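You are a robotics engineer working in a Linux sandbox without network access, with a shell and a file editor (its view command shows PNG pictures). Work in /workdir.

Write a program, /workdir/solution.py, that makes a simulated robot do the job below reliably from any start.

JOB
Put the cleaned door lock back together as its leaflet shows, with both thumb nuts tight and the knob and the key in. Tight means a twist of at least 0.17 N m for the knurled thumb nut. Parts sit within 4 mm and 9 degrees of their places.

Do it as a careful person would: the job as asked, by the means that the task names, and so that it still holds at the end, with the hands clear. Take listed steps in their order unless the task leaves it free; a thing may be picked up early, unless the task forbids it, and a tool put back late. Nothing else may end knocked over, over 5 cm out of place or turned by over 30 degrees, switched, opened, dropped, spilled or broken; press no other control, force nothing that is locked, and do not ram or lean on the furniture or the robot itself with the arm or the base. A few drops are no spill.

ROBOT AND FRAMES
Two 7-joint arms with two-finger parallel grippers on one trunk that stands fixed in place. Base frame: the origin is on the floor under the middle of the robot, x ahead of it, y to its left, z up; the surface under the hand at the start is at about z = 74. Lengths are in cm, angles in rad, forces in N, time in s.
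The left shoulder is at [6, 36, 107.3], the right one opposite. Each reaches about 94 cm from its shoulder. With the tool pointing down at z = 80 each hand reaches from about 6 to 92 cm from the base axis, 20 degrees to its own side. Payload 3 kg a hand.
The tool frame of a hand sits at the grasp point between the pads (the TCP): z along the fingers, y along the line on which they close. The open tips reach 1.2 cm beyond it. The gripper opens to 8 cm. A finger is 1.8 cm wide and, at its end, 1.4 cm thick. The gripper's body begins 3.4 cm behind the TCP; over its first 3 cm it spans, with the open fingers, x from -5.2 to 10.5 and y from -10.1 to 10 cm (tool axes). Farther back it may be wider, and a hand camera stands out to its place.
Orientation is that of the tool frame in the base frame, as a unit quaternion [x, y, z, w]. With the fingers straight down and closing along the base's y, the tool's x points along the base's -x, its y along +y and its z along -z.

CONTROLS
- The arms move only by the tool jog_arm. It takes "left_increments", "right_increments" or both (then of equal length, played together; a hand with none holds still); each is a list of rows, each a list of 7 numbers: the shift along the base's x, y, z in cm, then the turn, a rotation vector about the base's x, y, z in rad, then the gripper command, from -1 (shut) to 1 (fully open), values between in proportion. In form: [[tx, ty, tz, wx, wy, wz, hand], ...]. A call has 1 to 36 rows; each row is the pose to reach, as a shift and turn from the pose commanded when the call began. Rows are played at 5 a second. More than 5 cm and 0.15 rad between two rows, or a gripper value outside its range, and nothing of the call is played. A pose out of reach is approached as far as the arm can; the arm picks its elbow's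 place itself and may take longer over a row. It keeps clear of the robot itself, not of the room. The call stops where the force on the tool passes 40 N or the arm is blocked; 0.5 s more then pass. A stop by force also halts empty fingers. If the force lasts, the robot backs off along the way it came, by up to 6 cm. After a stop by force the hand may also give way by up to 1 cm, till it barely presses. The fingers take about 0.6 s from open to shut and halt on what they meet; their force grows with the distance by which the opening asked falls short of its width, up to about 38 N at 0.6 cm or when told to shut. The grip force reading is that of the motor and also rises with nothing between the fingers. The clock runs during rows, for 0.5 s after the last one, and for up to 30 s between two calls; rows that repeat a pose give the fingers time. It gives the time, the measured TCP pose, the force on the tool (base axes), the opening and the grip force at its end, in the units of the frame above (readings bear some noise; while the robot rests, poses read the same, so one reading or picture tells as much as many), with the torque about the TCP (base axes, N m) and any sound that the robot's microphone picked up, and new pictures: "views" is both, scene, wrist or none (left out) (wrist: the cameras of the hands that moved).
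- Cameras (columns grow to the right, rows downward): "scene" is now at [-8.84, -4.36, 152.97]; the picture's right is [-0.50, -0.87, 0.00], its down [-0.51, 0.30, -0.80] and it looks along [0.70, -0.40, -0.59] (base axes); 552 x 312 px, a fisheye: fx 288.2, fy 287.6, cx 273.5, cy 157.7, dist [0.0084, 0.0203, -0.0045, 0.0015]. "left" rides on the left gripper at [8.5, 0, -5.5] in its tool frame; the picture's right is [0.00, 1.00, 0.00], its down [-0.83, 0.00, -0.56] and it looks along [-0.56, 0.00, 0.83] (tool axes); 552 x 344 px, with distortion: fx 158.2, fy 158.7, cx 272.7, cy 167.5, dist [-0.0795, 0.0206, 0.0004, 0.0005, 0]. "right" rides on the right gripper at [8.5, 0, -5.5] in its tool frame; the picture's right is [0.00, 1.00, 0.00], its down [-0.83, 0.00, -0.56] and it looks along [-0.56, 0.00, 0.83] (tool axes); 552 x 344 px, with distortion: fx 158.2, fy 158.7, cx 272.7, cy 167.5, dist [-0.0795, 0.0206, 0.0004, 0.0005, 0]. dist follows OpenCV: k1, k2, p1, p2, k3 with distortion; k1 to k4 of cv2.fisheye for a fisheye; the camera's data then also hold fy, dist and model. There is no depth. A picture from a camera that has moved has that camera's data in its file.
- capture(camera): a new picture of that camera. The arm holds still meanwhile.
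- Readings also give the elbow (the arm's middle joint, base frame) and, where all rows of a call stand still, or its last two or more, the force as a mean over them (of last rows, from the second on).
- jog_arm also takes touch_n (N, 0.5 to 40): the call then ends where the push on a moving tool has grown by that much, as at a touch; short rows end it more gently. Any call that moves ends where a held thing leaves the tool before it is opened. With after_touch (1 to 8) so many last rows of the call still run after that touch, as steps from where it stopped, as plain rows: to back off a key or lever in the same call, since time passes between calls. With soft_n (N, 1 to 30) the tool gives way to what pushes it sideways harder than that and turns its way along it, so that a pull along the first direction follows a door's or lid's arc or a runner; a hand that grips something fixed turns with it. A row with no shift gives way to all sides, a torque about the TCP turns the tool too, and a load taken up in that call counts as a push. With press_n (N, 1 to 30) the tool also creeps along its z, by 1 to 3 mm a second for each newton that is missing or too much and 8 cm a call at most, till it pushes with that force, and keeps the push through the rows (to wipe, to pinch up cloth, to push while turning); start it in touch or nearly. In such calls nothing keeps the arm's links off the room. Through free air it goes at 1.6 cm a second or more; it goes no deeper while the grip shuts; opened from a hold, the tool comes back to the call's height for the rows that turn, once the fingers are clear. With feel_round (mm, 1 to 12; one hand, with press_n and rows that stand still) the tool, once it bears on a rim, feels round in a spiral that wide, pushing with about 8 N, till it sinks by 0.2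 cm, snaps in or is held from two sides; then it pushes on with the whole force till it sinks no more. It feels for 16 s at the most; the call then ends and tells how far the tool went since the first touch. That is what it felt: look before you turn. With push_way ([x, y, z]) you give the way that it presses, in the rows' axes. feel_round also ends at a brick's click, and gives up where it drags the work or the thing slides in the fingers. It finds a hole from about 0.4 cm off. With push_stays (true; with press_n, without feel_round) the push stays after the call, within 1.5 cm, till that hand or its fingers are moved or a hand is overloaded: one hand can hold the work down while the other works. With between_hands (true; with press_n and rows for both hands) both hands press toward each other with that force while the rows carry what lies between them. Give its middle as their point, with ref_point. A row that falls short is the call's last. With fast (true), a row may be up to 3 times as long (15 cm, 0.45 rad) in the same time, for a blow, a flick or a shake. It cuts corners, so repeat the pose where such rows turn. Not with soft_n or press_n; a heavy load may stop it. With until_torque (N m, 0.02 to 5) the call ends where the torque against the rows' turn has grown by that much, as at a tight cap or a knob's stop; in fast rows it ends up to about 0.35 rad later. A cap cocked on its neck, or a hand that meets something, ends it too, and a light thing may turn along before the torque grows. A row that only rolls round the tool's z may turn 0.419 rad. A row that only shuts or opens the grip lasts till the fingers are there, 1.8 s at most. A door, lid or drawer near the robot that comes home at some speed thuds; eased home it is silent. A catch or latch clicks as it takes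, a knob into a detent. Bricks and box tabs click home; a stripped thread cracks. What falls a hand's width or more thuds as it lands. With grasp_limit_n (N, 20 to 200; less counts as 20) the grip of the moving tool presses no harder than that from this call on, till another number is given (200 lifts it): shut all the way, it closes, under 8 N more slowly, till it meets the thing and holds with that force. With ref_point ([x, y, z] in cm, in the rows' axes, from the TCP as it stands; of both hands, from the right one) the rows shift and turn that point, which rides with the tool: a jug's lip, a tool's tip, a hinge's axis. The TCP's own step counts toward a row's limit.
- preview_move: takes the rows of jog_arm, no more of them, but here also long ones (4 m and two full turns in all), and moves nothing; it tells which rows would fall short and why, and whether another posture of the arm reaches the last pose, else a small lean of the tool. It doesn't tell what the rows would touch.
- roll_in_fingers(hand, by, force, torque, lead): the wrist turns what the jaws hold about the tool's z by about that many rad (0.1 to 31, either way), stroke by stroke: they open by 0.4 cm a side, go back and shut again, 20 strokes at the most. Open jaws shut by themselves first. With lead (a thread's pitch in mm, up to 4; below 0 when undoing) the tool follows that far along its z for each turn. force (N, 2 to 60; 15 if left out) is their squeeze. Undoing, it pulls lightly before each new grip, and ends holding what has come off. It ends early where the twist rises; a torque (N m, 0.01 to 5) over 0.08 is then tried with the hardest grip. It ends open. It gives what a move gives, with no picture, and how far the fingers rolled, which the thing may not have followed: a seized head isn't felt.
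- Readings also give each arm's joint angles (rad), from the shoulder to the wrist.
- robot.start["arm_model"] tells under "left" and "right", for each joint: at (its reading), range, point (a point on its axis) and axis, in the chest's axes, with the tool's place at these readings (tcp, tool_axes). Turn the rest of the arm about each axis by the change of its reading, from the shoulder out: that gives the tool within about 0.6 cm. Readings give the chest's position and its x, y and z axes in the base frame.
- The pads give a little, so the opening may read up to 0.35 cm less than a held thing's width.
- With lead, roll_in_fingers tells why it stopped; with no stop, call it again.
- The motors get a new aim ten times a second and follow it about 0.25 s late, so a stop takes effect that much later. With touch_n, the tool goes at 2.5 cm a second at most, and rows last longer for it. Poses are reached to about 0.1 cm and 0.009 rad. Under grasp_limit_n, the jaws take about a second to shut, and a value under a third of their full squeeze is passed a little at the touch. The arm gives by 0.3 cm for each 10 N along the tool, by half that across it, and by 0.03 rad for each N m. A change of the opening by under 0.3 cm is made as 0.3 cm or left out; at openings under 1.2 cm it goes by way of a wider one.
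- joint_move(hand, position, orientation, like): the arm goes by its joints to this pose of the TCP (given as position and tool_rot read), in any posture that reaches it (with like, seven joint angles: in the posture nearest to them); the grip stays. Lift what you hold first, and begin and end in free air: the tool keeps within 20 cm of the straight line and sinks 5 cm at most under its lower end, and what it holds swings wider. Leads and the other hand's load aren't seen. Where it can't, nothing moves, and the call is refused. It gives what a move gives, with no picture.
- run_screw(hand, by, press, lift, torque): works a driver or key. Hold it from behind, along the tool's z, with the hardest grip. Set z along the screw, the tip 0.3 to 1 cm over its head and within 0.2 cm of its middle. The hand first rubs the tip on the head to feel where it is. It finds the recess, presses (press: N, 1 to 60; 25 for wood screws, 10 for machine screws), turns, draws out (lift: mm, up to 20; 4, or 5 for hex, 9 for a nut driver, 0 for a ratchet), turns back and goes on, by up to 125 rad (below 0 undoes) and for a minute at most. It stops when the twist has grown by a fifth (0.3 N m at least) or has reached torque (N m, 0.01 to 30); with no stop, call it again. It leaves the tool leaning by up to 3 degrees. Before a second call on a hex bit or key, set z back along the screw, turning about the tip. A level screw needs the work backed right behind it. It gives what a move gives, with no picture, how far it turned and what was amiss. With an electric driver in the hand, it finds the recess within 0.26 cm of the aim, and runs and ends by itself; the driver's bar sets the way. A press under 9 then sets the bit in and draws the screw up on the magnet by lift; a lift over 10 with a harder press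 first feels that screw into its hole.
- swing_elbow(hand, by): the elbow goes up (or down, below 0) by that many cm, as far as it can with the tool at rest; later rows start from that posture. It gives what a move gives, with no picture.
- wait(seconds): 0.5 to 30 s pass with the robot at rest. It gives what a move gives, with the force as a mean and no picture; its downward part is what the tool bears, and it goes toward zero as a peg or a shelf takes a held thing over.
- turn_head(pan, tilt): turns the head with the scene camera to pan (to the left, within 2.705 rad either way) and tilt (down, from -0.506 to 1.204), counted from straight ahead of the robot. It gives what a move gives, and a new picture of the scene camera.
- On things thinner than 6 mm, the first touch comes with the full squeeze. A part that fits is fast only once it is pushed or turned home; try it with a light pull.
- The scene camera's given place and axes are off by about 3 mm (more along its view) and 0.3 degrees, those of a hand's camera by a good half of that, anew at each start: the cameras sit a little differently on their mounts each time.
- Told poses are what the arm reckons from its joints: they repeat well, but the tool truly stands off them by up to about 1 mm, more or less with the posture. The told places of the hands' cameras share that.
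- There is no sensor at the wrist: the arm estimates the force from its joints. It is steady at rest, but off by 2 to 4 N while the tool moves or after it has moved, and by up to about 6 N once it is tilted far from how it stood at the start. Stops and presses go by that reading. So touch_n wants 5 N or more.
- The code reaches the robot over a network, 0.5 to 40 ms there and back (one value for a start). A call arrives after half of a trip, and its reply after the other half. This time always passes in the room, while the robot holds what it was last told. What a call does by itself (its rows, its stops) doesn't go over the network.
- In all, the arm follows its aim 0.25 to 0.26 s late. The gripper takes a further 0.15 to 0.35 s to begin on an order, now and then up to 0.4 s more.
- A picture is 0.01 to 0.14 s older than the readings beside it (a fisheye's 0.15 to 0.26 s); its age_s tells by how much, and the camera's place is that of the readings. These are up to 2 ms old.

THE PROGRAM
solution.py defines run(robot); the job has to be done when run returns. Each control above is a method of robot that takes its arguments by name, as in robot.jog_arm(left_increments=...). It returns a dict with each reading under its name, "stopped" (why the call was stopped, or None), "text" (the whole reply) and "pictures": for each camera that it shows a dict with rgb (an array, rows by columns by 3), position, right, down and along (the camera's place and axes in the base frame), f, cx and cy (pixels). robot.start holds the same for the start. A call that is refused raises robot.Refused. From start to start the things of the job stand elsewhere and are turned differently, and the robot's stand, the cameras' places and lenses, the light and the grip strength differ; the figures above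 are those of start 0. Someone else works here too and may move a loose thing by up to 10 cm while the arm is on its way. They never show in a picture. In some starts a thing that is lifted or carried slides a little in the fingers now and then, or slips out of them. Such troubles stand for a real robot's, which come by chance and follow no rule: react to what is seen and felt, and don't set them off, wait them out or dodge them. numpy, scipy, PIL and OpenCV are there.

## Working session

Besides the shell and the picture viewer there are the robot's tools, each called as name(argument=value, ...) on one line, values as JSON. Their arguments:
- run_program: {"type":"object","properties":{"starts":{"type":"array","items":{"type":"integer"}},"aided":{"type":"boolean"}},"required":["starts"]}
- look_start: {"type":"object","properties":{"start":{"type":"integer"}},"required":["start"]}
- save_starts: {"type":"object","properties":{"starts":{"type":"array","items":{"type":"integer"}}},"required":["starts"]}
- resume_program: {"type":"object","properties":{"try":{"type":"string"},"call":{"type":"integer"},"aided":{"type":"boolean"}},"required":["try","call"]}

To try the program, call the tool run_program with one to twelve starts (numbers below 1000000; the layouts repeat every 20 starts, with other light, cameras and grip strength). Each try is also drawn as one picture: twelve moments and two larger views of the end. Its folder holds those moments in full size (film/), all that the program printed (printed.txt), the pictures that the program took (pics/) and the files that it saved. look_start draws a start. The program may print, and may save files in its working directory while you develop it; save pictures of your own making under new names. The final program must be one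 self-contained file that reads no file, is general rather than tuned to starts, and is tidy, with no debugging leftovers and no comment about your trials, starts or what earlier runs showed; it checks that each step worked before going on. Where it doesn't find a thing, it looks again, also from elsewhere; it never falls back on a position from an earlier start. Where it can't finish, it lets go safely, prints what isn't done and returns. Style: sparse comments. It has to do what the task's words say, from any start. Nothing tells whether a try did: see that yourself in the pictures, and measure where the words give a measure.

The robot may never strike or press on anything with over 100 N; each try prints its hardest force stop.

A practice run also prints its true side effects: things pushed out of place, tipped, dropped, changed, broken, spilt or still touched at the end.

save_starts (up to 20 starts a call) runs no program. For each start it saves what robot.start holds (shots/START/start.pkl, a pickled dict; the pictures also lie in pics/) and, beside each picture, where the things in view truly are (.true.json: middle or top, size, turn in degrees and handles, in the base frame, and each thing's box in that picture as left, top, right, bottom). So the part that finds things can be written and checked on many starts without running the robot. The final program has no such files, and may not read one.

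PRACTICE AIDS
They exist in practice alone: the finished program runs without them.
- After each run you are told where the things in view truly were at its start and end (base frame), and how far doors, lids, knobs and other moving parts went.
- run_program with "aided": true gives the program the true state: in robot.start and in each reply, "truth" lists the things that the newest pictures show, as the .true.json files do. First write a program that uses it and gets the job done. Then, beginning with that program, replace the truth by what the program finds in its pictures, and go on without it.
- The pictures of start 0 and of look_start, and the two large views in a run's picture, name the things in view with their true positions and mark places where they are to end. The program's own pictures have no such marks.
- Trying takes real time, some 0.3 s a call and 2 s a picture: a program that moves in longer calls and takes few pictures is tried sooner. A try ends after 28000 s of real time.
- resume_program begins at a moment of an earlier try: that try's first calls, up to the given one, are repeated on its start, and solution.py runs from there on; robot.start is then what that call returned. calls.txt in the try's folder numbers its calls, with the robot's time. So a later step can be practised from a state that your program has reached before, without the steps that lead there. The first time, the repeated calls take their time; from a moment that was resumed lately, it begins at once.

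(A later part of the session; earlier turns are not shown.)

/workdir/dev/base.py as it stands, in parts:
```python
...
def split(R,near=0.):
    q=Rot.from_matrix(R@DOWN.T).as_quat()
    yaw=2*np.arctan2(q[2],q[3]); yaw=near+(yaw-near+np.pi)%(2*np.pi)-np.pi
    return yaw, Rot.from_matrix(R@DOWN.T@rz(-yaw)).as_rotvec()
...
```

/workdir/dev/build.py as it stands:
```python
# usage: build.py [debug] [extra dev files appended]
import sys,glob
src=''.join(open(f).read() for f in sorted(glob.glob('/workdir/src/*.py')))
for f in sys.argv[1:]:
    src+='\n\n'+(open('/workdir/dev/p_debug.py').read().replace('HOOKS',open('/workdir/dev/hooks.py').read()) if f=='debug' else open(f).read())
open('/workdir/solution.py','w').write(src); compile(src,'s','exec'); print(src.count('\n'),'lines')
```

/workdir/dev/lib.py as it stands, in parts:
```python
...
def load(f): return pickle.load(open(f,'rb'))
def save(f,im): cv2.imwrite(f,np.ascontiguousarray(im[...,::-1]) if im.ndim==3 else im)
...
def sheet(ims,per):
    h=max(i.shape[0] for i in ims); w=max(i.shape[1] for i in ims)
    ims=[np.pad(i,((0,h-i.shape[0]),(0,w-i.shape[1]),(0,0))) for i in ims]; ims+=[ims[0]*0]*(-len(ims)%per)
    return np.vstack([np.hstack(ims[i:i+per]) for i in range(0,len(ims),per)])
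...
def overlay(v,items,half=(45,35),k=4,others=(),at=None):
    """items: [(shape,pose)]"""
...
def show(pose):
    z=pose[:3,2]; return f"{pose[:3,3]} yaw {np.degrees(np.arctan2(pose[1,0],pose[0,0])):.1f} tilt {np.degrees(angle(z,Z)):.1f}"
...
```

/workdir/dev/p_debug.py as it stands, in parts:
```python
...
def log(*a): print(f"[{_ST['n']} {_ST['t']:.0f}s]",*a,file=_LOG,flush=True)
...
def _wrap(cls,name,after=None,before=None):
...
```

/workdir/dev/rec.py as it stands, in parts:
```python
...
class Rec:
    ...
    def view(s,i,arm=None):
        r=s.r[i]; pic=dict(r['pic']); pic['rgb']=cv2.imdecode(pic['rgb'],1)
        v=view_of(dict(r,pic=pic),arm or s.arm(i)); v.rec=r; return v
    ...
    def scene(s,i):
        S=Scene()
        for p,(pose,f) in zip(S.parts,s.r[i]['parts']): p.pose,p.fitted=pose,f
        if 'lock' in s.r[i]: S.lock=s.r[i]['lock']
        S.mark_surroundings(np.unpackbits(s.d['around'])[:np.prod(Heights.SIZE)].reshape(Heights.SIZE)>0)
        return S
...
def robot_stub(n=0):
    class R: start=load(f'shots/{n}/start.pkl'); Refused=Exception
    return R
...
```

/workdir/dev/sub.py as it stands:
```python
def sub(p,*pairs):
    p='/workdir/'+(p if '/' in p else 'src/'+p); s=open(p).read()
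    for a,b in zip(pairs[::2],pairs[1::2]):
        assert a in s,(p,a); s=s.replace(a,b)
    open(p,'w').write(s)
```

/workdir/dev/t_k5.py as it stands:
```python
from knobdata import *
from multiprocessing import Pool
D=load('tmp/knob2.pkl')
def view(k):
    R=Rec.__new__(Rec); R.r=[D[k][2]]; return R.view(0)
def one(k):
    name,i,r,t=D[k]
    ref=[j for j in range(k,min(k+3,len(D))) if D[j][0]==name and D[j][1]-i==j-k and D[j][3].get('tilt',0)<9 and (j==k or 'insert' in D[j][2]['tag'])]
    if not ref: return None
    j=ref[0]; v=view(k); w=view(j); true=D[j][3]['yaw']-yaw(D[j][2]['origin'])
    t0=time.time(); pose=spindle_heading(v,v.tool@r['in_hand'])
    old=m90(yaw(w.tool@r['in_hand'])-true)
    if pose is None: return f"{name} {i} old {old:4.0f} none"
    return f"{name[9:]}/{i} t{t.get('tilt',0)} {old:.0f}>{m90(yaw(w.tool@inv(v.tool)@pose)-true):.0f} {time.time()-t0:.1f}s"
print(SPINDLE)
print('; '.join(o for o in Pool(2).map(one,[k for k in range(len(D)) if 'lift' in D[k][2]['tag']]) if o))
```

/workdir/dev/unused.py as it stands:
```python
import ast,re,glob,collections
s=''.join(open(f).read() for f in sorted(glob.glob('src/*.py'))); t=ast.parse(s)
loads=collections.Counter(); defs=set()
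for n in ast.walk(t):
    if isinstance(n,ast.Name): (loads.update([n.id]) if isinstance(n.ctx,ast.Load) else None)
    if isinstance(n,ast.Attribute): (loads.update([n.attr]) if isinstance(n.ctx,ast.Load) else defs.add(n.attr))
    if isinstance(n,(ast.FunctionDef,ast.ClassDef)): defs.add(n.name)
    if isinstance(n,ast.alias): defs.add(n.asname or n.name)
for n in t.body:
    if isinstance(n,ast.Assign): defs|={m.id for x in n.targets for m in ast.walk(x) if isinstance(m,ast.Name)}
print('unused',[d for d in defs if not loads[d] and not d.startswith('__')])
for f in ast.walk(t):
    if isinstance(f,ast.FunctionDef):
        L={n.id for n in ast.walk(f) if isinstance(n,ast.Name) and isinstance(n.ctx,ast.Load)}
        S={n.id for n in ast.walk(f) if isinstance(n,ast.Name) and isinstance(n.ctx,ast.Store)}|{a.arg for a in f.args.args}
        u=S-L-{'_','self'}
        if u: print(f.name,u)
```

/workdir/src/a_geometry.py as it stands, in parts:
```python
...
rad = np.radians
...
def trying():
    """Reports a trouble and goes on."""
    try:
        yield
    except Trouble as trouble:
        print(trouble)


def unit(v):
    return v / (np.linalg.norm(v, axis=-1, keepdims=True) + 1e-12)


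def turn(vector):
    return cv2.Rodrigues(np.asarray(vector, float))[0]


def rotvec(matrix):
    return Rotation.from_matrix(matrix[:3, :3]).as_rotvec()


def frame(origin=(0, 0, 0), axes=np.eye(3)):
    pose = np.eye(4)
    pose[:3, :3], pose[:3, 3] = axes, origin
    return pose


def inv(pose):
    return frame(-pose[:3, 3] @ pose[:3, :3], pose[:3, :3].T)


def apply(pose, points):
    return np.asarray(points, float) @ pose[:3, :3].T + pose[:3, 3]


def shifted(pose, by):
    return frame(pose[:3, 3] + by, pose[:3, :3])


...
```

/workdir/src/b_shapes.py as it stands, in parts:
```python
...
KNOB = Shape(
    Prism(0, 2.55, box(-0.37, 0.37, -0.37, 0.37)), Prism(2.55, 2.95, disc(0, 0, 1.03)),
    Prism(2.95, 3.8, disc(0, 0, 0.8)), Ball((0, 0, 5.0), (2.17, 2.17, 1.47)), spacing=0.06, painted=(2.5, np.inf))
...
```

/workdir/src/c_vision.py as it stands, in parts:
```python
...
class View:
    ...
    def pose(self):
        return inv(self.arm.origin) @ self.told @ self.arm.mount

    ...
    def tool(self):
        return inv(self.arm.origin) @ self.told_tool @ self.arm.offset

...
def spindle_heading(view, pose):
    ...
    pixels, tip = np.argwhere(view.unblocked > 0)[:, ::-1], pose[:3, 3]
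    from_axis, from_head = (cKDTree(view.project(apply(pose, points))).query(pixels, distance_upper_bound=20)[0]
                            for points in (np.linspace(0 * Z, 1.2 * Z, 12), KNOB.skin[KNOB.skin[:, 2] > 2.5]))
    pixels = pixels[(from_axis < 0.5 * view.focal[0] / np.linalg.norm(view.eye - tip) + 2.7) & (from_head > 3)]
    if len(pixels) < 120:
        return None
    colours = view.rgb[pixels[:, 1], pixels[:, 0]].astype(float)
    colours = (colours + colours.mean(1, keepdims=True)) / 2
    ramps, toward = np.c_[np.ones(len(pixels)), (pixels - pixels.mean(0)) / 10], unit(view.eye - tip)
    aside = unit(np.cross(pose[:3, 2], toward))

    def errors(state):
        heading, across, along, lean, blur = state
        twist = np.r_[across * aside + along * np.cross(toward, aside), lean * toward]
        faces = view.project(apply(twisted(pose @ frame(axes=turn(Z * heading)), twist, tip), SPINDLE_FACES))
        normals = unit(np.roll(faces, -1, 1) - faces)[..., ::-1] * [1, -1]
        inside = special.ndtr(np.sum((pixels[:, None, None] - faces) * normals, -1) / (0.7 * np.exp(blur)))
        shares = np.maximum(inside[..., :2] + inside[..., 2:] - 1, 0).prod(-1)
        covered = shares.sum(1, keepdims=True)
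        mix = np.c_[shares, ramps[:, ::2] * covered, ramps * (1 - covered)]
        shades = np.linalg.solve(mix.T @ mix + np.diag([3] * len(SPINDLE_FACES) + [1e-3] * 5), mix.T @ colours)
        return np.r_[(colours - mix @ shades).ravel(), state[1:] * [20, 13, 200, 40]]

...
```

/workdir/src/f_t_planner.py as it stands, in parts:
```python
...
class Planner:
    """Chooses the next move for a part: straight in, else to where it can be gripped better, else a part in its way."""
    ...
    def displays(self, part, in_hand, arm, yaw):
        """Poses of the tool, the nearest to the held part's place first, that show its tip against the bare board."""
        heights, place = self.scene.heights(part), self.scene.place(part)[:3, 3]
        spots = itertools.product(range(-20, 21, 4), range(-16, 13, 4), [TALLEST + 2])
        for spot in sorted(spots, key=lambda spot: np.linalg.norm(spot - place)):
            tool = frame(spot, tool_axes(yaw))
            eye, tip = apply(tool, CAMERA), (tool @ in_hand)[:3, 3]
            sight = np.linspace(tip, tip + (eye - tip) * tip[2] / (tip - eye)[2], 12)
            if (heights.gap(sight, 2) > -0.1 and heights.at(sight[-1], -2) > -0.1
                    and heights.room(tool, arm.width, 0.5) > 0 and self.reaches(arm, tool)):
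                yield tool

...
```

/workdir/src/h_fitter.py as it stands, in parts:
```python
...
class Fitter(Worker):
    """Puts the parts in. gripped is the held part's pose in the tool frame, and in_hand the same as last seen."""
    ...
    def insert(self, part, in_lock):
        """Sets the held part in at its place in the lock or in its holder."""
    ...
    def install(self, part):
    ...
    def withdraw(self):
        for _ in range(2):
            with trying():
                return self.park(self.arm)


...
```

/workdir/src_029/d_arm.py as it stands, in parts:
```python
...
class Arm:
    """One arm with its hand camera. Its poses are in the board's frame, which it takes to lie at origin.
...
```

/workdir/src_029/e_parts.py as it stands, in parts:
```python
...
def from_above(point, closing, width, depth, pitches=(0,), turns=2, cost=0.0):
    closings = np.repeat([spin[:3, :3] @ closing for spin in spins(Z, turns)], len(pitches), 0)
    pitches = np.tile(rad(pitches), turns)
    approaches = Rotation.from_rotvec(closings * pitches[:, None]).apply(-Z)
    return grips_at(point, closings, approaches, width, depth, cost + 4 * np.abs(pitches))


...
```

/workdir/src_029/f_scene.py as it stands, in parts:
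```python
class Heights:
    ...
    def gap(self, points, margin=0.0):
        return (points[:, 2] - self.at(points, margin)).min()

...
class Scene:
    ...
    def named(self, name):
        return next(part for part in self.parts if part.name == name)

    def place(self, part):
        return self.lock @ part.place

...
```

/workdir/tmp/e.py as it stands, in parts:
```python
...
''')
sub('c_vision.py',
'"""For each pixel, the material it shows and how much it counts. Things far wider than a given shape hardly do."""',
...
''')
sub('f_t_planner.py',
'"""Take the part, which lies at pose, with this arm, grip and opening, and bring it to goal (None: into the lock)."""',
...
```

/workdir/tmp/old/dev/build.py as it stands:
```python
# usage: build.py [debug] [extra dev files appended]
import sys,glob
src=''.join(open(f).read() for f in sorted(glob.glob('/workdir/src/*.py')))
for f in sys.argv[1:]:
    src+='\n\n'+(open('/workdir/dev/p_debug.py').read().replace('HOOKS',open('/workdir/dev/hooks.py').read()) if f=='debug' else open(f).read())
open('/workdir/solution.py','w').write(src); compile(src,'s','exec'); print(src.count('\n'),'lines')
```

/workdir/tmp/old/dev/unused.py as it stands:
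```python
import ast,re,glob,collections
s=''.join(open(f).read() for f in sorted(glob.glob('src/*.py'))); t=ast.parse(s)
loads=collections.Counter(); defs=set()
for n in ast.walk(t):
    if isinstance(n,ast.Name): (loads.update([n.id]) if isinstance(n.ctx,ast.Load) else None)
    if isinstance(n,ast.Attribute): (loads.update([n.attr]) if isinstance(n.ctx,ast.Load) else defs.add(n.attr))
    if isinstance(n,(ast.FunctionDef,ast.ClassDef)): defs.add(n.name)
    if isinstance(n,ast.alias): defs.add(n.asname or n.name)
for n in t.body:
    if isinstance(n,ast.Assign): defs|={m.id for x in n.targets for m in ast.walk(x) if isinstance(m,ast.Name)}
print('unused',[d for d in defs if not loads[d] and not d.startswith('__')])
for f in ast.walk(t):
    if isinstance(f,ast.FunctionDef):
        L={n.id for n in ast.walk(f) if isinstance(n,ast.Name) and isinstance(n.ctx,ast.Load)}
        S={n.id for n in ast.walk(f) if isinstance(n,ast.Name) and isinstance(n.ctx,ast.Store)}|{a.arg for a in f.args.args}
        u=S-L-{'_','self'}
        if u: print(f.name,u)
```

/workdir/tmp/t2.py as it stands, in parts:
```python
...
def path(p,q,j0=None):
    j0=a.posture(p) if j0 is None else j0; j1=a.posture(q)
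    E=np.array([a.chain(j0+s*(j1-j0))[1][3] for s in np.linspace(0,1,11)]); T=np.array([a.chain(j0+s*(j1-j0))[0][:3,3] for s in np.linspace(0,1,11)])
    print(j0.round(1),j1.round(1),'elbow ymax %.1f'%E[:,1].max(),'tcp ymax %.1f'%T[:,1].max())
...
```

```bash
cd /workdir
cat > dev/x_knob.py <<'E'
def _m90(a): return (a+45)%90-45
def _hd(p): return np.degrees(np.arctan2(p[1,0],p[0,0]))
def _ty(n):
    t=[t for t in _ST['truth'].get('last',[]) if t['name'].endswith(n) and 'size' in t]
    return (t[0]['yaw']-_hd(_ST['F'].right.origin),t[0].get('tilt',0)) if t else (np.nan,0)
_sh=spindle_heading
def spindle_heading(view,pose):
    r=_sh(view,pose); log('spindle',f"v{view.index} at {view.tool[:3,3]} tilt {_ty('knob')[1]} by",None if r is None else round(np.degrees(rotvec(inv(pose)@r)[2]),1)); return r
_wrap(Fitter,'face_spindle',lambda s,r,b,k:f"{r} turned {np.degrees(rotvec(inv(b)@s.in_hand)[2]):.1f}",lambda s,k:s.in_hand)
_wrap(Fitter,'lower',None,lambda s,p,*a:log(f"  heading err {_m90(_hd(s.arm.pose@s.in_hand)-_ty('knob')[0]):.1f} follower {_m90(_ty('follower')[0]-_ty('cover')[0]):.1f}") if p.shape is KNOB else None)
def _run(robot):
    fitter=Fitter(robot); scene=fitter.scene
    twist=[0,20,-12][int(abs(robot.start['left_position'][0])*100)%3]; log('follower twist',twist)
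    f=scene.named('follower'); f.place=f.place@frame(axes=turn(Z*rad(twist)))
    with trying():
        for n in ('follower','cover','knob'): fitter.install(scene.named(n))
    log(f"FINAL knob {_m90(_ty('knob')[0]-_ty('cover')[0]):.1f} follower {_m90(_ty('follower')[0]-_ty('cover')[0]):.1f}")
    fitter.withdraw()
_run2=run
def run(robot):
    _run2(robot); raise RuntimeError('practice build')
E
awk 'length>120' src/*.py; python dev/unused.py; python dev/build.py debug dev/x_knob.py
cat > dev/t_k7.py <<'E'
from rec import *
R=Rec('028_start145'); i=176; S=R.scene(i); v=R.view(i)
arm=Arm(robot_stub(0),'right'); arm.origin=R.r[i]['origin']; arm.width=4.3
P=Planner(S,arm,arm); k=S.named('knob')
for slant in (0,-48,12):
  g=inv(from_above((0, 0, 4.95), Y, 4.4, 0.34, [slant], 24)[3].holding)
  t0=time.time(); print([tuple(t[:3,3]) for t in itertools.islice(P.displays(k,g,arm,np.arctan2(*-(S.place(k)@inv(g))[1::-1,0])),5)],time.time()-t0)
E
python dev/t_k7.py
```

```text
unused ['run']
creases {'spacing'}
2350 lines
[(np.float64(4.0), np.float64(8.0), np.float64(9.2)), (np.float64(0.0), np.float64(8.0), np.float64(9.2)), (np.float64(8.0), np.float64(8.0), np.float64(9.2)), (np.float64(-4.0), np.float64(8.0), np.float64(9.2)), (np.float64(12.0), np.float64(8.0), np.float64(9.2))] 0.2833280563354492
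[(np.float64(0.0), np.float64(12.0), np.float64(9.2)), (np.float64(-4.0), np.float64(12.0), np.float64(9.2)), (np.float64(12.0), np.float64(8.0), np.float64(9.2)), (np.float64(4.0), np.float64(-8.0), np.float64(9.2)), (np.float64(0.0), np.float64(-8.0), np.float64(9.2))] 0.15710806846618652
[(np.float64(4.0), np.float64(8.0), np.float64(9.2)), (np.float64(0.0), np.float64(8.0), np.float64(9.2)), (np.float64(8.0), np.float64(8.0), np.float64(9.2)), (np.float64(-4.0), np.float64(8.0), np.float64(9.2)), (np.float64(8.0), np.float64(-4.0), np.float64(9.2))] 0.15813064575195312
```

run_program(starts=[180,182,186,188,195], aided=true)

```text
start 180: the program crashed; ended at 356 s after 192 calls; force stops 0; side effects: none; picture: runs/030_start180/film.png
truly, at the start (base frame, cm): brass latch bolt middle [43.1, 19.2, 75.7], turned 78.0 degrees; brass follower middle [31.1, -26.5, 75.7], turned 13.0 degrees; coil spring middle [35.5, -16.0, 75.5], turned -153.0 degrees; blued dead bolt middle [31.6, 11.7, 75.7], turned -140.0 degrees; brass lever middle [42.0, -21.5, 76.1], turned -90.0 degrees; copper lever middle [36.0, -21.5, 76.1], turned -90.0 degrees; black lock cover middle [54.5, 11.5, 76.6], turned -90.0 degrees; brass door knob middle [57.6, -25.6, 78.1], turned -141.0 degrees; old door key middle [51.3, -29.1, 78.3], turned -90.0 degrees; knurled thumb nut middle [39.7, -7.3, 75.5], turned -69.0 degrees; knurled thumb nut middle [36.3, -31.7, 75.5], turned -105.0 degrees; folded grey t-shirt middle [55.6, -46.3, 77.1], turned -89.0 degrees; scrap tray middle [34.9, -43.3, 75.1], turned -90.0 degrees; black lock case middle [48.0, -6.5, 76.4], turned -90.0 degrees; folded grey t-shirt middle [55.4, -47.1, 75.0], turned -91.0 degrees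; pale plywood board middle [45.0, -6.5, 75.9], turned -90.0 degrees
truly, at the end (base frame, cm): brass latch bolt middle [43.1, 19.2, 75.7], turned 78.0 degrees; brass follower middle [50.6, -8.6, 76.1], turned -82.0 degrees; coil spring middle [35.5, -16.0, 75.5], turned -153.0 degrees; blued dead bolt middle [31.7, 11.7, 75.7], turned -140.0 degrees; brass lever middle [42.0, -21.5, 76.1], turned -90.0 degrees; copper lever middle [36.0, -21.5, 76.1], turned -90.0 degrees; black lock cover middle [48.1, -6.4, 77.7], turned -89.0 degrees; brass door knob middle [50.6, -8.7, 78.9], turned 6.0 degrees; old door key middle [51.3, -29.1, 78.3], turned -90.0 degrees; knurled thumb nut middle [39.7, -7.3, 75.5], turned -69.0 degrees; knurled thumb nut middle [36.3, -31.7, 75.5], turned -105.0 degrees; scrap tray middle [34.9, -43.3, 75.1], turned -90.0 degrees; folded grey t-shirt middle [55.6, -46.3, 77.1], turned -89.0 degrees; folded grey t-shirt middle [55.4, -47.1, 75.0], turned -91.0 degrees
Traceback (most recent call last):
  File "solution.py", line 2350, in run
    _run2(robot); raise RuntimeError('practice build')
                  ^^^^^^^^^^^^^^^^^^^^^^^^^^^^^^^^^^^^
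RuntimeError: practice build

start 182: the program crashed; ended at 304 s after 162 calls; force stops 0; side effects: none; picture: runs/030_start182/film.png
truly, at the start (base frame, cm): brass latch bolt middle [34.8, -3.1, 75.7], turned -23.0 degrees; brass follower middle [30.1, -17.9, 75.7], turned 36.0 degrees; coil spring middle [31.3, -29.5, 75.5], turned -176.0 degrees; blued dead bolt middle [42.6, 14.8, 75.7], turned 177.0 degrees; brass lever middle [42.0, -21.5, 76.1], turned -90.0 degrees; copper lever middle [36.0, -21.5, 76.1], turned -90.0 degrees; black lock cover middle [54.5, 11.5, 76.6], turned -90.0 degrees; brass door knob middle [56.8, -2.7, 78.1], turned 180.0 degrees; old door key middle [51.3, -29.1, 78.3], turned -90.0 degrees; knurled thumb nut middle [44.7, 4.2, 75.5], turned -83.0 degrees; knurled thumb nut middle [58.9, -28.0, 75.5], turned -150.0 degrees; folded grey t-shirt middle [55.6, -46.3, 77.1], turned -89.0 degrees; scrap tray middle [34.9, -43.3, 75.1], turned -90.0 degrees; folded grey t-shirt middle [55.4, -47.1, 75.0], turned -91.0 degrees; black lock case middle [48.0, -6.5, 76.4], turned -90.0 degrees; pale plywood board middle [45.0, -6.5, 75.9], turned -90.0 degrees
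truly, at the end (base frame, cm): brass latch bolt middle [34.8, -3.1, 75.7], turned -23.0 degrees; brass follower middle [50.6, -8.6, 76.1], turned 85.0 degrees; coil spring middle [31.3, -29.5, 75.5], turned -176.0 degrees; blued dead bolt middle [42.6, 14.8, 75.7], turned 177.0 degrees; brass lever middle [42.0, -21.5, 76.1], turned -90.0 degrees; copper lever middle [36.0, -21.5, 76.1], turned -90.0 degrees; black lock cover middle [48.1, -6.4, 77.7], turned -90.0 degrees; brass door knob middle [50.6, -8.6, 78.9], turned -91.0 degrees; old door key middle [51.3, -29.1, 78.3], turned -90.0 degrees; knurled thumb nut middle [44.7, 4.2, 75.5], turned -83.0 degrees; knurled thumb nut middle [58.9, -28.0, 75.5], turned -150.0 degrees; scrap tray middle [34.9, -43.3, 75.1], turned -90.0 degrees; folded grey t-shirt middle [55.6, -46.3, 77.1], turned -89.0 degrees; folded grey t-shirt middle [55.4, -47.1, 75.0], turned -91.0 degrees
Traceback (most recent call last):
  File "solution.py", line 2350, in run
    _run2(robot); raise RuntimeError('practice build')
                  ^^^^^^^^^^^^^^^^^^^^^^^^^^^^^^^^^^^^
RuntimeError: practice build

start 186: the program crashed; ended at 322 s after 168 calls; force stops 0; side effects: none; picture: runs/030_start186/film.png
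truly, at the start (base frame, cm): brass latch bolt middle [43.5, 10.9, 75.7], turned -90.0 degrees; brass follower middle [62.8, -13.8, 75.0], turned 107.0 degrees; coil spring middle [27.2, 14.1, 75.0], turned 30.0 degrees; blued dead bolt middle [38.4, 11.2, 75.7], turned -88.0 degrees; brass lever middle [42.0, -21.5, 76.1], turned -90.0 degrees; copper lever middle [36.0, -21.5, 76.1], turned -90.0 degrees; black lock cover middle [54.5, 11.5, 76.6], turned -90.0 degrees; brass door knob middle [30.2, -29.8, 78.1], turned 4.0 degrees; old door key middle [51.2, -29.1, 78.3], turned -90.0 degrees; knurled thumb nut middle [57.8, -12.8, 75.5], turned -169.0 degrees; knurled thumb nut middle [29.6, -24.3, 75.5], turned 172.0 degrees; folded grey t-shirt middle [55.6, -46.3, 77.1], turned -89.0 degrees; folded grey t-shirt middle [55.4, -47.1, 75.0], turned -91.0 degrees; scrap tray middle [34.9, -43.3, 75.1], turned -90.0 degrees; teal t-shirt middle [59.3, 36.3, 77.9], its own corners (two of the hem, then the upper outer ends) [[62.0, 32.1, 74.5], [58.3, 36.1, 74.5], [62.1, 47.7, 74.5], [62.9, 39.3, 74.5]], the middle of its top edge [61.4, 39.5, 80.2], 16% lying open; black lock case middle [48.0, -6.5, 76.4], turned -90.0 degrees
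truly, at the end (base frame, cm): brass latch bolt middle [43.5, 10.9, 75.7], turned -90.0 degrees; brass follower middle [50.5, -8.6, 76.1], turned -88.0 degrees; coil spring middle [27.2, 14.1, 75.0], turned 30.0 degrees; blued dead bolt middle [38.4, 11.2, 75.7], turned -88.0 degrees; brass lever middle [42.0, -21.5, 76.1], turned -90.0 degrees; copper lever middle [36.0, -21.5, 76.1], turned -90.0 degrees; black lock cover middle [48.1, -6.4, 77.7], turned -90.0 degrees; brass door knob middle [50.5, -8.6, 78.9], turned -178.0 degrees; old door key middle [51.2, -29.1, 78.3], turned -90.0 degrees; knurled thumb nut middle [57.8, -12.8, 75.5], turned -169.0 degrees; knurled thumb nut middle [29.6, -24.3, 75.5], turned 172.0 degrees; scrap tray middle [34.9, -43.3, 75.1], turned -90.0 degrees; folded grey t-shirt middle [55.6, -46.3, 77.1], turned -89.0 degrees; folded grey t-shirt middle [55.4, -47.1, 75.0], turned -91.0 degrees
Traceback (most recent call last):
  File "solution.py", line 2350, in run
    _run2(robot); raise RuntimeError('practice build')
                  ^^^^^^^^^^^^^^^^^^^^^^^^^^^^^^^^^^^^
RuntimeError: practice build

start 188: the program crashed; ended at 387 s after 211 calls; force stops 0; side effects: none; picture: runs/030_start188/film.png
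truly, at the start (base frame, cm): brass latch bolt middle [43.1, 14.2, 75.7], turned -110.0 degrees; brass follower middle [34.3, -31.8, 75.7], turned 70.0 degrees; coil spring middle [38.1, -2.9, 75.5], turned 138.0 degrees; blued dead bolt middle [33.0, 18.3, 75.7], turned 53.0 degrees; brass lever middle [42.0, -21.5, 76.1], turned -90.0 degrees; copper lever middle [36.0, -21.5, 76.1], turned -90.0 degrees; black lock cover middle [54.5, 11.5, 76.6], turned -90.0 degrees; brass door knob middle [64.6, -8.9, 75.5], turned -88.0 degrees; old door key middle [51.2, -29.1, 78.3], turned -90.0 degrees; knurled thumb nut middle [29.3, -9.8, 75.5], turned -131.0 degrees; knurled thumb nut middle [58.0, -4.6, 75.5], turned 71.0 degrees; black lock case middle [48.0, -6.5, 76.4], turned -90.0 degrees; folded grey t-shirt middle [55.6, -46.3, 77.1], turned -89.0 degrees; pale plywood board middle [45.0, -6.5, 75.9], turned -90.0 degrees; folded grey t-shirt middle [55.4, -47.1, 75.0], turned -91.0 degrees; teal t-shirt middle [59.3, 36.3, 77.9], its own corners (two of the hem, then the upper outer ends) [[62.0, 32.1, 74.5], [58.3, 36.1, 74.5], [62.1, 47.7, 74.5], [62.9, 39.3, 74.5]], the middle of its top edge [61.4, 39.5, 80.2], 16% lying open
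truly, at the end (base frame, cm): brass latch bolt middle [43.1, 14.2, 75.7], turned -110.0 degrees; brass follower middle [50.5, -8.7, 76.1], turned -90.0 degrees; coil spring middle [38.1, -2.9, 75.5], turned 138.0 degrees; blued dead bolt middle [33.0, 18.3, 75.7], turned 53.0 degrees; brass lever middle [42.0, -21.5, 76.1], turned -90.0 degrees; copper lever middle [36.0, -21.5, 76.1], turned -90.0 degrees; black lock cover middle [48.1, -6.4, 77.7], turned -90.0 degrees; brass door knob middle [50.5, -8.7, 78.9], turned 0.0 degrees; old door key middle [51.2, -29.1, 78.3], turned -90.0 degrees; knurled thumb nut middle [29.3, -9.8, 75.5], turned -131.0 degrees; knurled thumb nut middle [58.0, -4.6, 75.5], turned 71.0 degrees; scrap tray middle [34.9, -43.3, 75.1], turned -90.0 degrees; folded grey t-shirt middle [55.6, -46.3, 77.1], turned -89.0 degrees; folded grey t-shirt middle [55.4, -47.1, 75.0], turned -91.0 degrees
Traceback (most recent call last):
  File "solution.py", line 2350, in run
    _run2(robot); raise RuntimeError('practice build')
                  ^^^^^^^^^^^^^^^^^^^^^^^^^^^^^^^^^^^^
RuntimeError: practice build

start 195: the program crashed; ended at 301 s after 158 calls; force stops 0; side effects: none; picture: runs/030_start195/film.png
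truly, at the start (base frame, cm): brass latch bolt middle [30.0, 14.3, 75.7], turned 82.0 degrees; brass follower middle [28.6, 2.1, 75.7], turned 68.0 degrees; coil spring middle [38.9, -11.1, 75.5], turned 64.0 degrees; blued dead bolt middle [30.2, -13.2, 75.7], turned 93.0 degrees; brass lever middle [42.0, -21.5, 76.1], turned -90.0 degrees; copper lever middle [36.0, -21.5, 76.1], turned -90.0 degrees; black lock cover middle [54.5, 11.5, 76.6], turned -90.0 degrees; brass door knob middle [58.7, -6.5, 78.1], turned 99.0 degrees; old door key middle [51.3, -29.1, 78.3], turned -90.0 degrees; knurled thumb nut middle [62.7, -14.4, 74.6], turned -164.0 degrees; knurled thumb nut middle [31.6, -21.7, 75.5], turned 61.0 degrees; folded grey t-shirt middle [55.6, -46.3, 77.1], turned -89.0 degrees; folded grey t-shirt middle [55.4, -47.1, 75.0], turned -91.0 degrees; scrap tray middle [34.9, -43.3, 75.1], turned -90.0 degrees; teal t-shirt middle [59.3, 36.3, 77.9], its own corners (two of the hem, then the upper outer ends) [[62.0, 32.1, 74.5], [58.3, 36.1, 74.5], [62.1, 47.8, 74.5], [62.9, 39.3, 74.5]], the middle of its top edge [61.4, 39.5, 80.2], 16% lying open; black lock case middle [48.0, -6.5, 76.4], turned -90.0 degrees
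truly, at the end (base frame, cm): brass latch bolt middle [30.0, 14.3, 75.7], turned 82.0 degrees; coil spring middle [38.9, -11.1, 75.5], turned 64.0 degrees; blued dead bolt middle [30.2, -13.2, 75.7], turned 93.0 degrees; brass lever middle [42.0, -21.5, 76.1], turned -90.0 degrees; copper lever middle [36.0, -21.5, 76.1], turned -90.0 degrees; black lock cover middle [48.0, -6.4, 77.7], turned -90.0 degrees; brass door knob middle [50.4, -8.6, 78.9], turned -90.0 degrees; old door key middle [51.3, -29.1, 78.3], turned -90.0 degrees; knurled thumb nut middle [62.7, -14.4, 74.6], turned -164.0 degrees; knurled thumb nut middle [31.6, -21.7, 75.5], turned 61.0 degrees; scrap tray middle [34.9, -43.3, 75.1], turned -90.0 degrees; folded grey t-shirt middle [55.6, -46.3, 77.1], turned -89.0 degrees; folded grey t-shirt middle [55.4, -47.1, 75.0], turned -91.0 degrees
Traceback (most recent call last):
  File "solution.py", line 2350, in run
    _run2(robot); raise RuntimeError('practice build')
                  ^^^^^^^^^^^^^^^^^^^^^^^^^^^^^^^^^^^^
RuntimeError: practice build
```

```bash
cd /workdir; python dev/build.py; for s in 180 182 186 188 195; do echo "== $s"; grep -n "twist" runs/030_start$s/log.txt; awk '/next_move.*knob/{p=1} p' runs/030_start$s/log.txt | cut -c1-200; done
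```

```text
2213 lines
== 180
2:[0 0s] follower twist 20
[151 287s] next_move right knob cost 0.0 open 6.2 lean 0 -> lock 
[157 302s] grip knob v44 0.59 w 4.24/4.4 F 36.2 hold [.04 0 .04] 
[159 304s] check_hold v45 0.52/0.55 [.01 .03 0](0 0 0) 
[162 312s] check_hold v46 0.34/0.36 [-.05 -.02 0](0 0 0) 
[162 312s] spindle v46 at [3.99 7.99 9.21] tilt 0 by -14.6
[164 315s] check_hold v47 0.34/0.39 [-.06 -.02 0](0 0 0) 
[164 315s] spindle v47 at [0.02 7.94 9.21] tilt 0 by -12.3
[164 315s] face_spindle True turned -13.4 
[168 321s] check_hold v48 0.34/0.42 [-.02 -.02 0](0 0 0) 
[168 321s] check_case 1:0.59 [.01 0 0](0 0 0) 
[170 322s] check_hold v49 0.39/0.46 [-.04 -.02 0](0 0 0) 
[170 322s] check_case 1:0.60 [-.01 -.01 0](0 0 0) 
[174 326s]   heading err -5.5 follower 15.0
[176 333s] step touch 1.04 F [-.50 .40 1.60] 
[178 336s] work_in True [.04 0 -.32](0 0 7) F [-.90 -.70 -1.00] 
[179 338s] step down 0.08 F [-.10 -.50 2.90] 
[179 338s] HOOK TypeError("'NoneType' object is not callable")
[180 339s] insert knob short -0.04 camera yaw 14 
[190 351s] verify v50 kno ok 0.50/0.53[.06 .08 0](0 0 0) true-est [ 0.08 -0.04 -0.06] yaw 96 tilt 0 lock 0.56 [-.06 .05 0](0 0 1) case te [.12 -.03] 1 
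      others  
[190 351s] FINAL knob 5.0 follower 7.0
[192 356s] END real 431 cpu 90 {'jog_arm': 226, 'joint_move': 7, 'capture': 26}
== 182
2:[0 0s] follower twist -12
[121 232s] next_move right knob cost 0.0 open 6.2 lean 0 -> lock 
[127 248s] grip knob v39 0.56 w 4.21/4.4 F 37.5 hold [-.01 0 -.04] 
[129 250s] check_hold v40 0.49/0.61 [.02 0 0](0 0 0) 
[132 256s] check_hold v41 0.41/0.44 [-.05 -.02 0](0 0 0) 
[132 256s] spindle v41 at [3.98 8.   9.19] tilt 0 by 4.6
[134 260s] check_hold v42 0.42/0.52 [-.06 -.02 0](0 0 0) 
[134 260s] spindle v42 at [-0.03  7.95  9.17] tilt 0 by 5.0
[134 260s] face_spindle True turned 4.8 
[138 266s] check_hold v43 0.46/0.51 [-.01 -.01 0](0 0 0) 
[138 266s] check_case 1:0.58 [.01 -.01 0](0 0 0) 
[140 268s] check_hold v44 0.44/0.51 [.01 0 0](0 0 0) 
[140 268s] check_case 1:0.62 [-.01 -.01 0](0 0 0) 
[141 269s]   heading err 1.7 follower -11.0
[143 276s] step touch 1.03 F [-.70 -1.20 .80] 
[146 279s] work_in True [.08 -.02 -.36](0 0 -7) F [0 .20 -.70] 
[147 282s] step down 0.07 F [.90 -.50 -.30] 
[147 282s] HOOK TypeError("'NoneType' object is not callable")
[148 282s] insert knob short -0.06 camera yaw 340 
[160 298s] verify v45 kno ok 0.50/0.57[0 .01 0](0 0 -6) true-est [ 0.09  0.08 -0.1 ] yaw -1 tilt 0 lock 0.54 [-.07 .11 0](0 0 0) case te [.07 .01] 0 
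      others  
[160 298s] FINAL knob -1.0 follower -5.0
[162 304s] swing_to q3 -0.9->-0.0 
[162 304s] END real 405 cpu 87 {'jog_arm': 206, 'joint_move': 7, 'capture': 25}
== 186
2:[0 0s] follower twist 0
[126 233s] next_move right knob cost 3.2 open 6.2 lean 24 -> lock (9s)
[133 263s] grip knob v39 0.56 w 4.26/4.4 F 31.5 hold [-.01 0 -.03] 
[135 264s] check_hold v40 0.35/0.41 [.01 .01 0](0 0 0) 
[139 275s] check_hold v41 0.44/0.45 [-.01 .11 -.04](-3 1 2) SLID 
[139 275s] spindle v41 at [-0.02  8.01  9.19] tilt 24 by -5.0
[141 280s] check_hold v42 0.46/0.47 [-.01 .01 0](0 0 0) 
[141 280s] spindle v42 at [-4.02  8.01  9.18] tilt 24 by -7.0
[141 280s] face_spindle True turned -6.5 
[145 287s] check_hold v43 0.42/0.47 [-.02 -.01 .01](0 0 0) 
[145 287s] check_case 1:0.57 [-.01 -.01 0](0 0 0) 
[147 288s] check_hold v44 0.40/0.47 [0 -.01 0](0 0 0) 
[147 288s] check_case 1:0.56 [0 -.03 0](0 0 0) 
[149 290s]   heading err -1.3 follower -1.0
[151 298s] step down 0.10 F [1.30 1.70 .30] 
[151 298s] HOOK TypeError("'NoneType' object is not callable")
[152 299s] insert knob short -0.02 camera yaw 309 
[166 317s] verify v45 kno ok 0.52/0.62[.01 -.06 0](0 0 -3) true-est [ 0.04  0.12 -0.08] yaw -88 tilt 0 lock 0.63 [-.04 .06 0](0 0 1) case te [.03 .08] 1 
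      others  
[166 317s] FINAL knob 2.0 follower 2.0
[168 322s] END real 408 cpu 94 {'jog_arm': 203, 'joint_move': 8, 'capture': 26}
== 188
2:[0 0s] follower twist 0
[151 265s] next_move right knob cost 10.2 open 6.2 lean 6 -> [ 4.73 -8.47  0.58] yaw 178.9 tilt 71.6 
[158 290s] grip knob v44 0.49 w 4.23/4.4 F 41.8 hold [-.05 0 .02] 
[160 292s] check_hold v45 0.54/0.56 [0 -.01 -.03](22 0 5) SLID 
[164 305s] step down 0.01 F [2.40 -.70 .60] 
[173 315s] inspect v46 knob 0.85 [ 4.69 -8.09  0.39] yaw -168.5 tilt 70.5 true-est [ 0.09 -0.04  0.05] yaw 138 tilt 71 
[173 315s] next_move right knob cost 3.8 open 5.4 lean 46 -> lock 
[180 335s] grip knob v49 0.45 w 4.17/4.4 F 41.7 hold [-.01 0 .02] 
[182 337s] check_hold v50 0.23/0.39 [-.10 -.06 .06](1 5 0) SLID 
[185 344s] check_hold v51 0.50/0.51 [-.02 -.01 0](0 0 0) 
[185 344s] spindle v51 at [4.02 7.98 9.18] tilt 25 by 1.8
[187 347s] check_hold v52 0.52/0.56 [-.02 -.01 0](0 0 0) 
[187 347s] spindle v52 at [8.01 7.96 9.22] tilt 25 by 1.0
[187 347s] face_spindle True turned 1.4 
[191 354s] check_hold v53 0.36/0.40 [.01 -.01 -.01](0 0 0) 
[191 354s] check_case 1:0.54 [-.02 .03 0](0 0 0) 
[193 356s] check_hold v54 0.40/0.45 [.02 -.02 -.01](0 0 0) 
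[193 356s] check_case 1:0.57 [-.02 .01 0](0 0 0) 
[196 359s]   heading err -0.1 follower 0.0
[198 367s] step down 0.20 F [-2.10 1.60 4.60] 
[198 367s] HOOK TypeError("'NoneType' object is not callable")
[199 368s] insert knob short 0.08 camera yaw 13 
[209 382s] verify v55 kno ok 0.49/0.57[.02 -.02 0](0 0 2) true-est [ 0.07 -0.04 -0.07] yaw 90 tilt 0 lock 0.58 [-.05 .09 0](0 0 0) case te [.08 -.06] 0 
      others  
[209 382s] FINAL knob 0.0 follower 0.0
[211 387s] END real 466 cpu 104 {'jog_arm': 247, 'joint_move': 5, 'capture': 27}
== 195
2:[0 0s] follower twist 0
[117 227s] next_move right knob cost 0.0 open 6.2 lean 0 -> lock 
[125 248s] grip knob v39 0.53 w 4.18/4.4 F 22.0 hold [.03 0 .02] 
[127 250s] check_hold v40 0.54/0.61 [-.01 -.02 0](0 0 0) 
[131 260s] check_hold v41 0.47/0.58 [-.03 .02 0](0 0 0) 
[131 260s] spindle v41 at [3.95 7.95 9.24] tilt 0 by 1.1
[133 264s] check_hold v42 0.41/0.46 [-.06 .02 0](0 0 0) 
[133 264s] spindle v42 at [0.02 7.99 9.22] tilt 0 by 0.8
[133 264s] face_spindle True turned 0.9 
[137 269s] check_hold v43 0.39/0.58 [-.04 .02 0](0 0 0) 
[137 269s] check_case 1:0.56 [-.01 .01 0](0 0 0) 
[139 271s] check_hold v44 0.40/0.58 [-.07 .02 0](0 0 0) 
[139 271s] check_case 1:0.61 [-.01 .01 0](0 0 0) 
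[142 274s]   heading err -0.1 follower nan
[144 282s] step down 0.06 F [2.60 1.60 2.40] 
[144 282s] HOOK TypeError("'NoneType' object is not callable")
[145 283s] insert knob short -0.06 camera yaw 254 
[156 296s] verify v45 kno ok 0.48/0.63[-.07 -.09 0](0 0 12) true-est [ 0.09 -0.01 -0.08] yaw 0 tilt 0 lock 0.65 [-.08 .08 0](0 0 0) case te [.03 0] 0 
      others  
[156 296s] FINAL knob 0.0 follower nan
[158 301s] END real 387 cpu 85 {'jog_arm': 196, 'joint_move': 6, 'capture': 24}
```

```bash
cd /workdir; cat > dev/t_k8.py <<'E'
from rec import *
D=load('tmp/knob2.pkl'); D=[d for d in D if not d[0].startswith('030')]
ims=[]
for f in sorted(glob.glob('runs/030*/rec.pkl')):
    R=Rec(f.split('/')[1])
    for i,r in enumerate(R.r):
        if r['held']=='knob' and 'check_hold' in r['tag']:
            t=[t for t in (r['truth'] or []) if 'knob' in t['name'] and 'size' in t]
            if t: D.append((f[5:].split('/')[0],i,r,t[0]))
            if 'face' in r['tag']:
                v=R.view(i); pose=v.tool@r['in_hand']; print(f,i,r['tag'],t[0]['yaw'],t[0].get('tilt'),show(pose),show(r['origin']))
                ims.append(overlay(v,[(KNOB,shifted(pose,99*Z))],(16,16),9,at=apply(pose,0.7*Z)))
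pickle.dump(D,open('tmp/knob2.pkl','wb'))
save('tmp/o.png',sheet(ims,4))
E
python dev/t_k8.py
```

```text
runs/030_start180/rec.pkl 46 /insert/face_spindle/check_hold -8.0 0 [4.054 7.944 3.881] yaw 0.2 tilt 0.2 [48.079 -6.442 74.87 ] yaw -90.0 tilt 0.0
runs/030_start180/rec.pkl 47 /insert/face_spindle/check_hold -8.0 0 [0.023 7.963 3.881] yaw 0.1 tilt 0.1 [48.079 -6.442 74.87 ] yaw -90.0 tilt 0.0
runs/030_start182/rec.pkl 41 /insert/face_spindle/check_hold -86.0 0 [4.016 8.002 3.94 ] yaw 0.2 tilt 0.3 [47.977 -6.405 74.91 ] yaw -89.7 tilt 0.0
runs/030_start182/rec.pkl 42 /insert/face_spindle/check_hold -86.0 0 [-0.095  7.993  3.921] yaw 0.4 tilt 0.2 [47.977 -6.405 74.91 ] yaw -89.7 tilt 0.0
runs/030_start186/rec.pkl 41 /insert/face_spindle/check_hold 173.0 24 [0.992 6.291 4.354] yaw 3.0 tilt 23.8 [47.954 -6.412 74.89 ] yaw -90.0 tilt 0.0
runs/030_start186/rec.pkl 42 /insert/face_spindle/check_hold 173.0 24 [-3.265  6.11   4.409] yaw 1.2 tilt 24.8 [47.954 -6.412 74.89 ] yaw -90.0 tilt 0.0
runs/030_start188/rec.pkl 51 /insert/face_spindle/check_hold 2.0 25 [6.084 8.628 4.359] yaw -2.4 tilt 28.8 [48.072 -6.467 74.88 ] yaw -90.1 tilt 0.0
runs/030_start188/rec.pkl 52 /insert/face_spindle/check_hold 2.0 25 [10.055  8.604  4.396] yaw -2.3 tilt 28.7 [48.072 -6.467 74.88 ] yaw -90.1 tilt 0.0
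runs/030_start195/rec.pkl 41 /insert/face_spindle/check_hold -89.0 0 [3.983 7.901 3.93 ] yaw 0.3 tilt 0.4 [48.025 -6.451 74.9  ] yaw -90.1 tilt 0.0
runs/030_start195/rec.pkl 42 /insert/face_spindle/check_hold -89.0 0 [0.004 7.976 3.91 ] yaw -0.2 tilt 0.3 [48.025 -6.451 74.9  ] yaw -90.1 tilt 0.0
```

View /workdir/tmp/o.png

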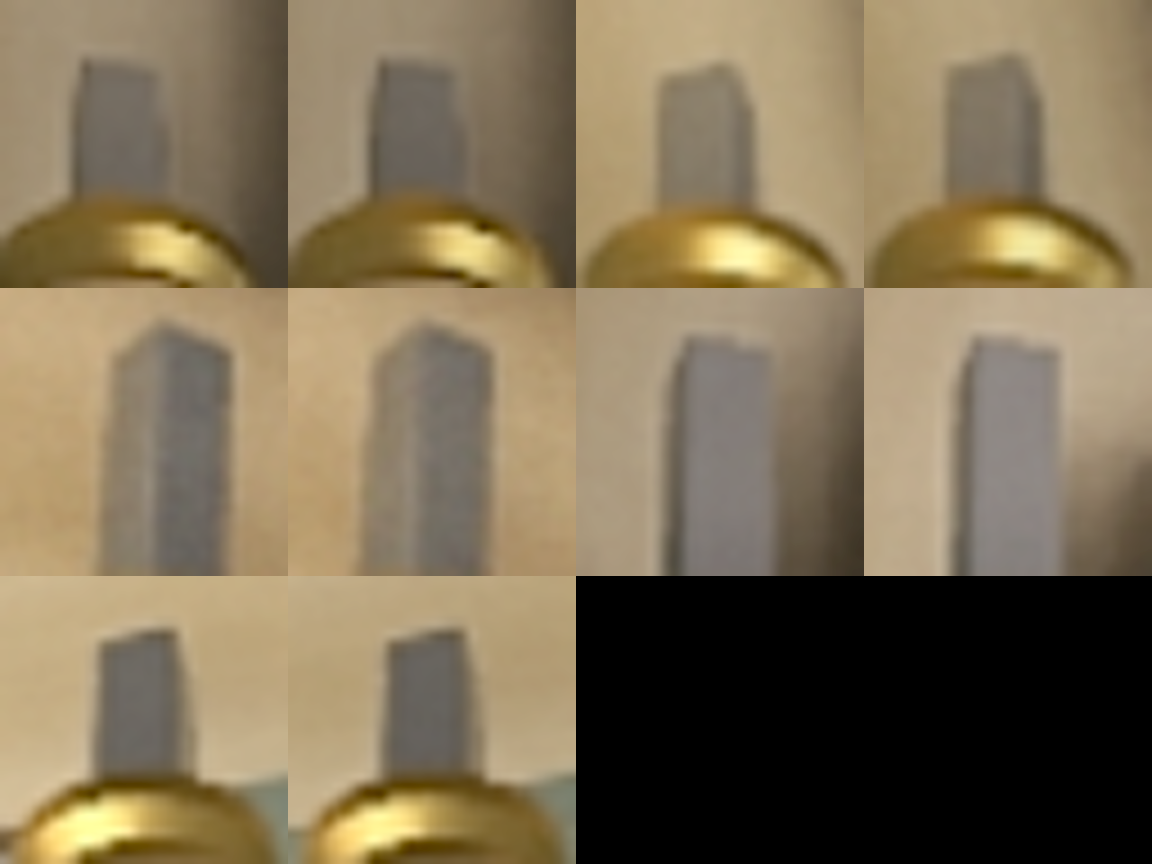

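```bash
cd /workdir; sed -i "s/if 'lift' in D\[k\]\[2\]\['tag'\]/if 'lift' in D[k][2]['tag'] and D[k][0][:3]!='030' or 'face' in D[k][2]['tag']/; s/D\[j\]\[3\].get('tilt',0)<9/D[j][3].get('tilt',0)<9/" dev/t_k5.py; export OMP_NUM_THREADS=1; python dev/t_k5.py | tail -1 | sed 's/ [0-9.]*s;/;/g' | tr ';' '\n' | tail -10 | tr '\n' ';'; echo; python - <<'E'
import sys; sys.path.insert(0,'dev')
from sub import sub
sub('c_vision.py','''    ramps, toward = np.c_[np.ones(len(pixels)), (pixels - pixels.mean(0)) / 10], unit(view.eye - tip)
''','''    (x, y), toward = (pixels - pixels.mean(0)).T / 10, unit(view.eye - tip)
''','''        mix = np.c_[shares, ramps[:, ::2] * covered, ramps * (1 - covered)]
''','''        mix = np.c_[shares, covered, y[:, None] * covered, np.c_[x ** 0, x, y, x * x, x * y] * (1 - covered)]
''','[1e-3] * 5','[1e-3] * 7')
sub('f_t_planner.py','heights.gap(sight, 2) > -0.1','heights.gap(sight, 3.5) > -0.1')
E
python dev/t_k5.py | tail -1 | sed 's/ [0-9.]*s;/;/g'; python dev/t_k7.py | sed 's/np.float64//g'
```

```text
 180/46 t0 8>-3; 180/47 t0 8>-4; 182/41 t0 -4>2; 182/42 t0 -3>2; 186/41 t24 5>3; 186/42 t24 4>-2; 188/51 t25 -2>0; 188/52 t25 -2>-1; 195/41 t0 -1>1; 195/42 t0 -1>-1 0.3s;
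62/23 t2 -0>-1; 63/84 t0 0>-8; 63/176 t0 -14>-0; 63/240 t2 30>29; 63/265 t60 -6>-6; 63/285 t0 23>-1; 63/349 t71 17>2; 64/159 t1 3>3; 65/89 t0 1>0; 65/150 t0 16>-8; 66/150 t0 -1>2; 66/181 t71 3>1; 67/58 t1 -2>0; 67/159 t0 -9>3; 73/170 t0 -1>0; 74/23 t0 7>3; 74/143 t1 15>-16; 79/147 t1 -1>5; 80/166 t72 6>-2; 81/141 t1 5>1; 82/23 t0 2>4; 88/158 t72 11>-2; 89/128 t0 0>0; 90/142 t0 2>-1; 91/173 t2 -8>-13; 92/141 t0 18>-1; 95/53 t1 -3>2; 95/143 t0 17>4; 100/183 t1 -0>-3; 100/188 t1 3>-4; 102/23 t0 2>-3; 102/208 t0 -0>6; 105/93 t0 0>2; 105/272 t0 -3>0; 108/214 t72 -9>3; 109/177 t0 -0>1; 83/86 t1 -2>-5; 83/240 t0 14>-0; 96/245 t1 4>-1; 96/250 t1 -4>1; 97/247 t0 1>-1; 98/204 t1 -2>1; 131/195 t2 2>5; 133/147 t0 4>4; 137/141 t0 -0>-0; 138/154 t1 2>1; 139/195 t72 0>-1; 141/173 t0 -6>4; 145/111 t0 2>-2; 145/176 t0 -0>-1; 148/146 t72 6>-3; 180/46 t0 8>-4; 180/47 t0 8>-7; 182/41 t0 -4>2; 182/42 t0 -3>2; 186/41 t24 5>2; 186/42 t24 4>-2; 188/51 t25 -2>-2; 188/52 t25 -2>0; 195/41 t0 -1>1; 195/42 t0 -1>-0 0.3s
[((8.0), (8.0), (9.2)), ((4.0), (-12.0), (9.2)), ((0.0), (-12.0), (9.2)), ((-4.0), (-12.0), (9.2)), ((-8.0), (-12.0), (9.2))] 0.41640710830688477
[((0.0), (12.0), (9.2)), ((-4.0), (12.0), (9.2)), ((4.0), (-8.0), (9.2)), ((0.0), (-8.0), (9.2)), ((8.0), (-8.0), (9.2))] 0.26651859283447266
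[((4.0), (8.0), (9.2)), ((0.0), (8.0), (9.2)), ((8.0), (8.0), (9.2)), ((-4.0), (8.0), (9.2)), ((12.0), (8.0), (9.2))] 0.2615625858306885
```

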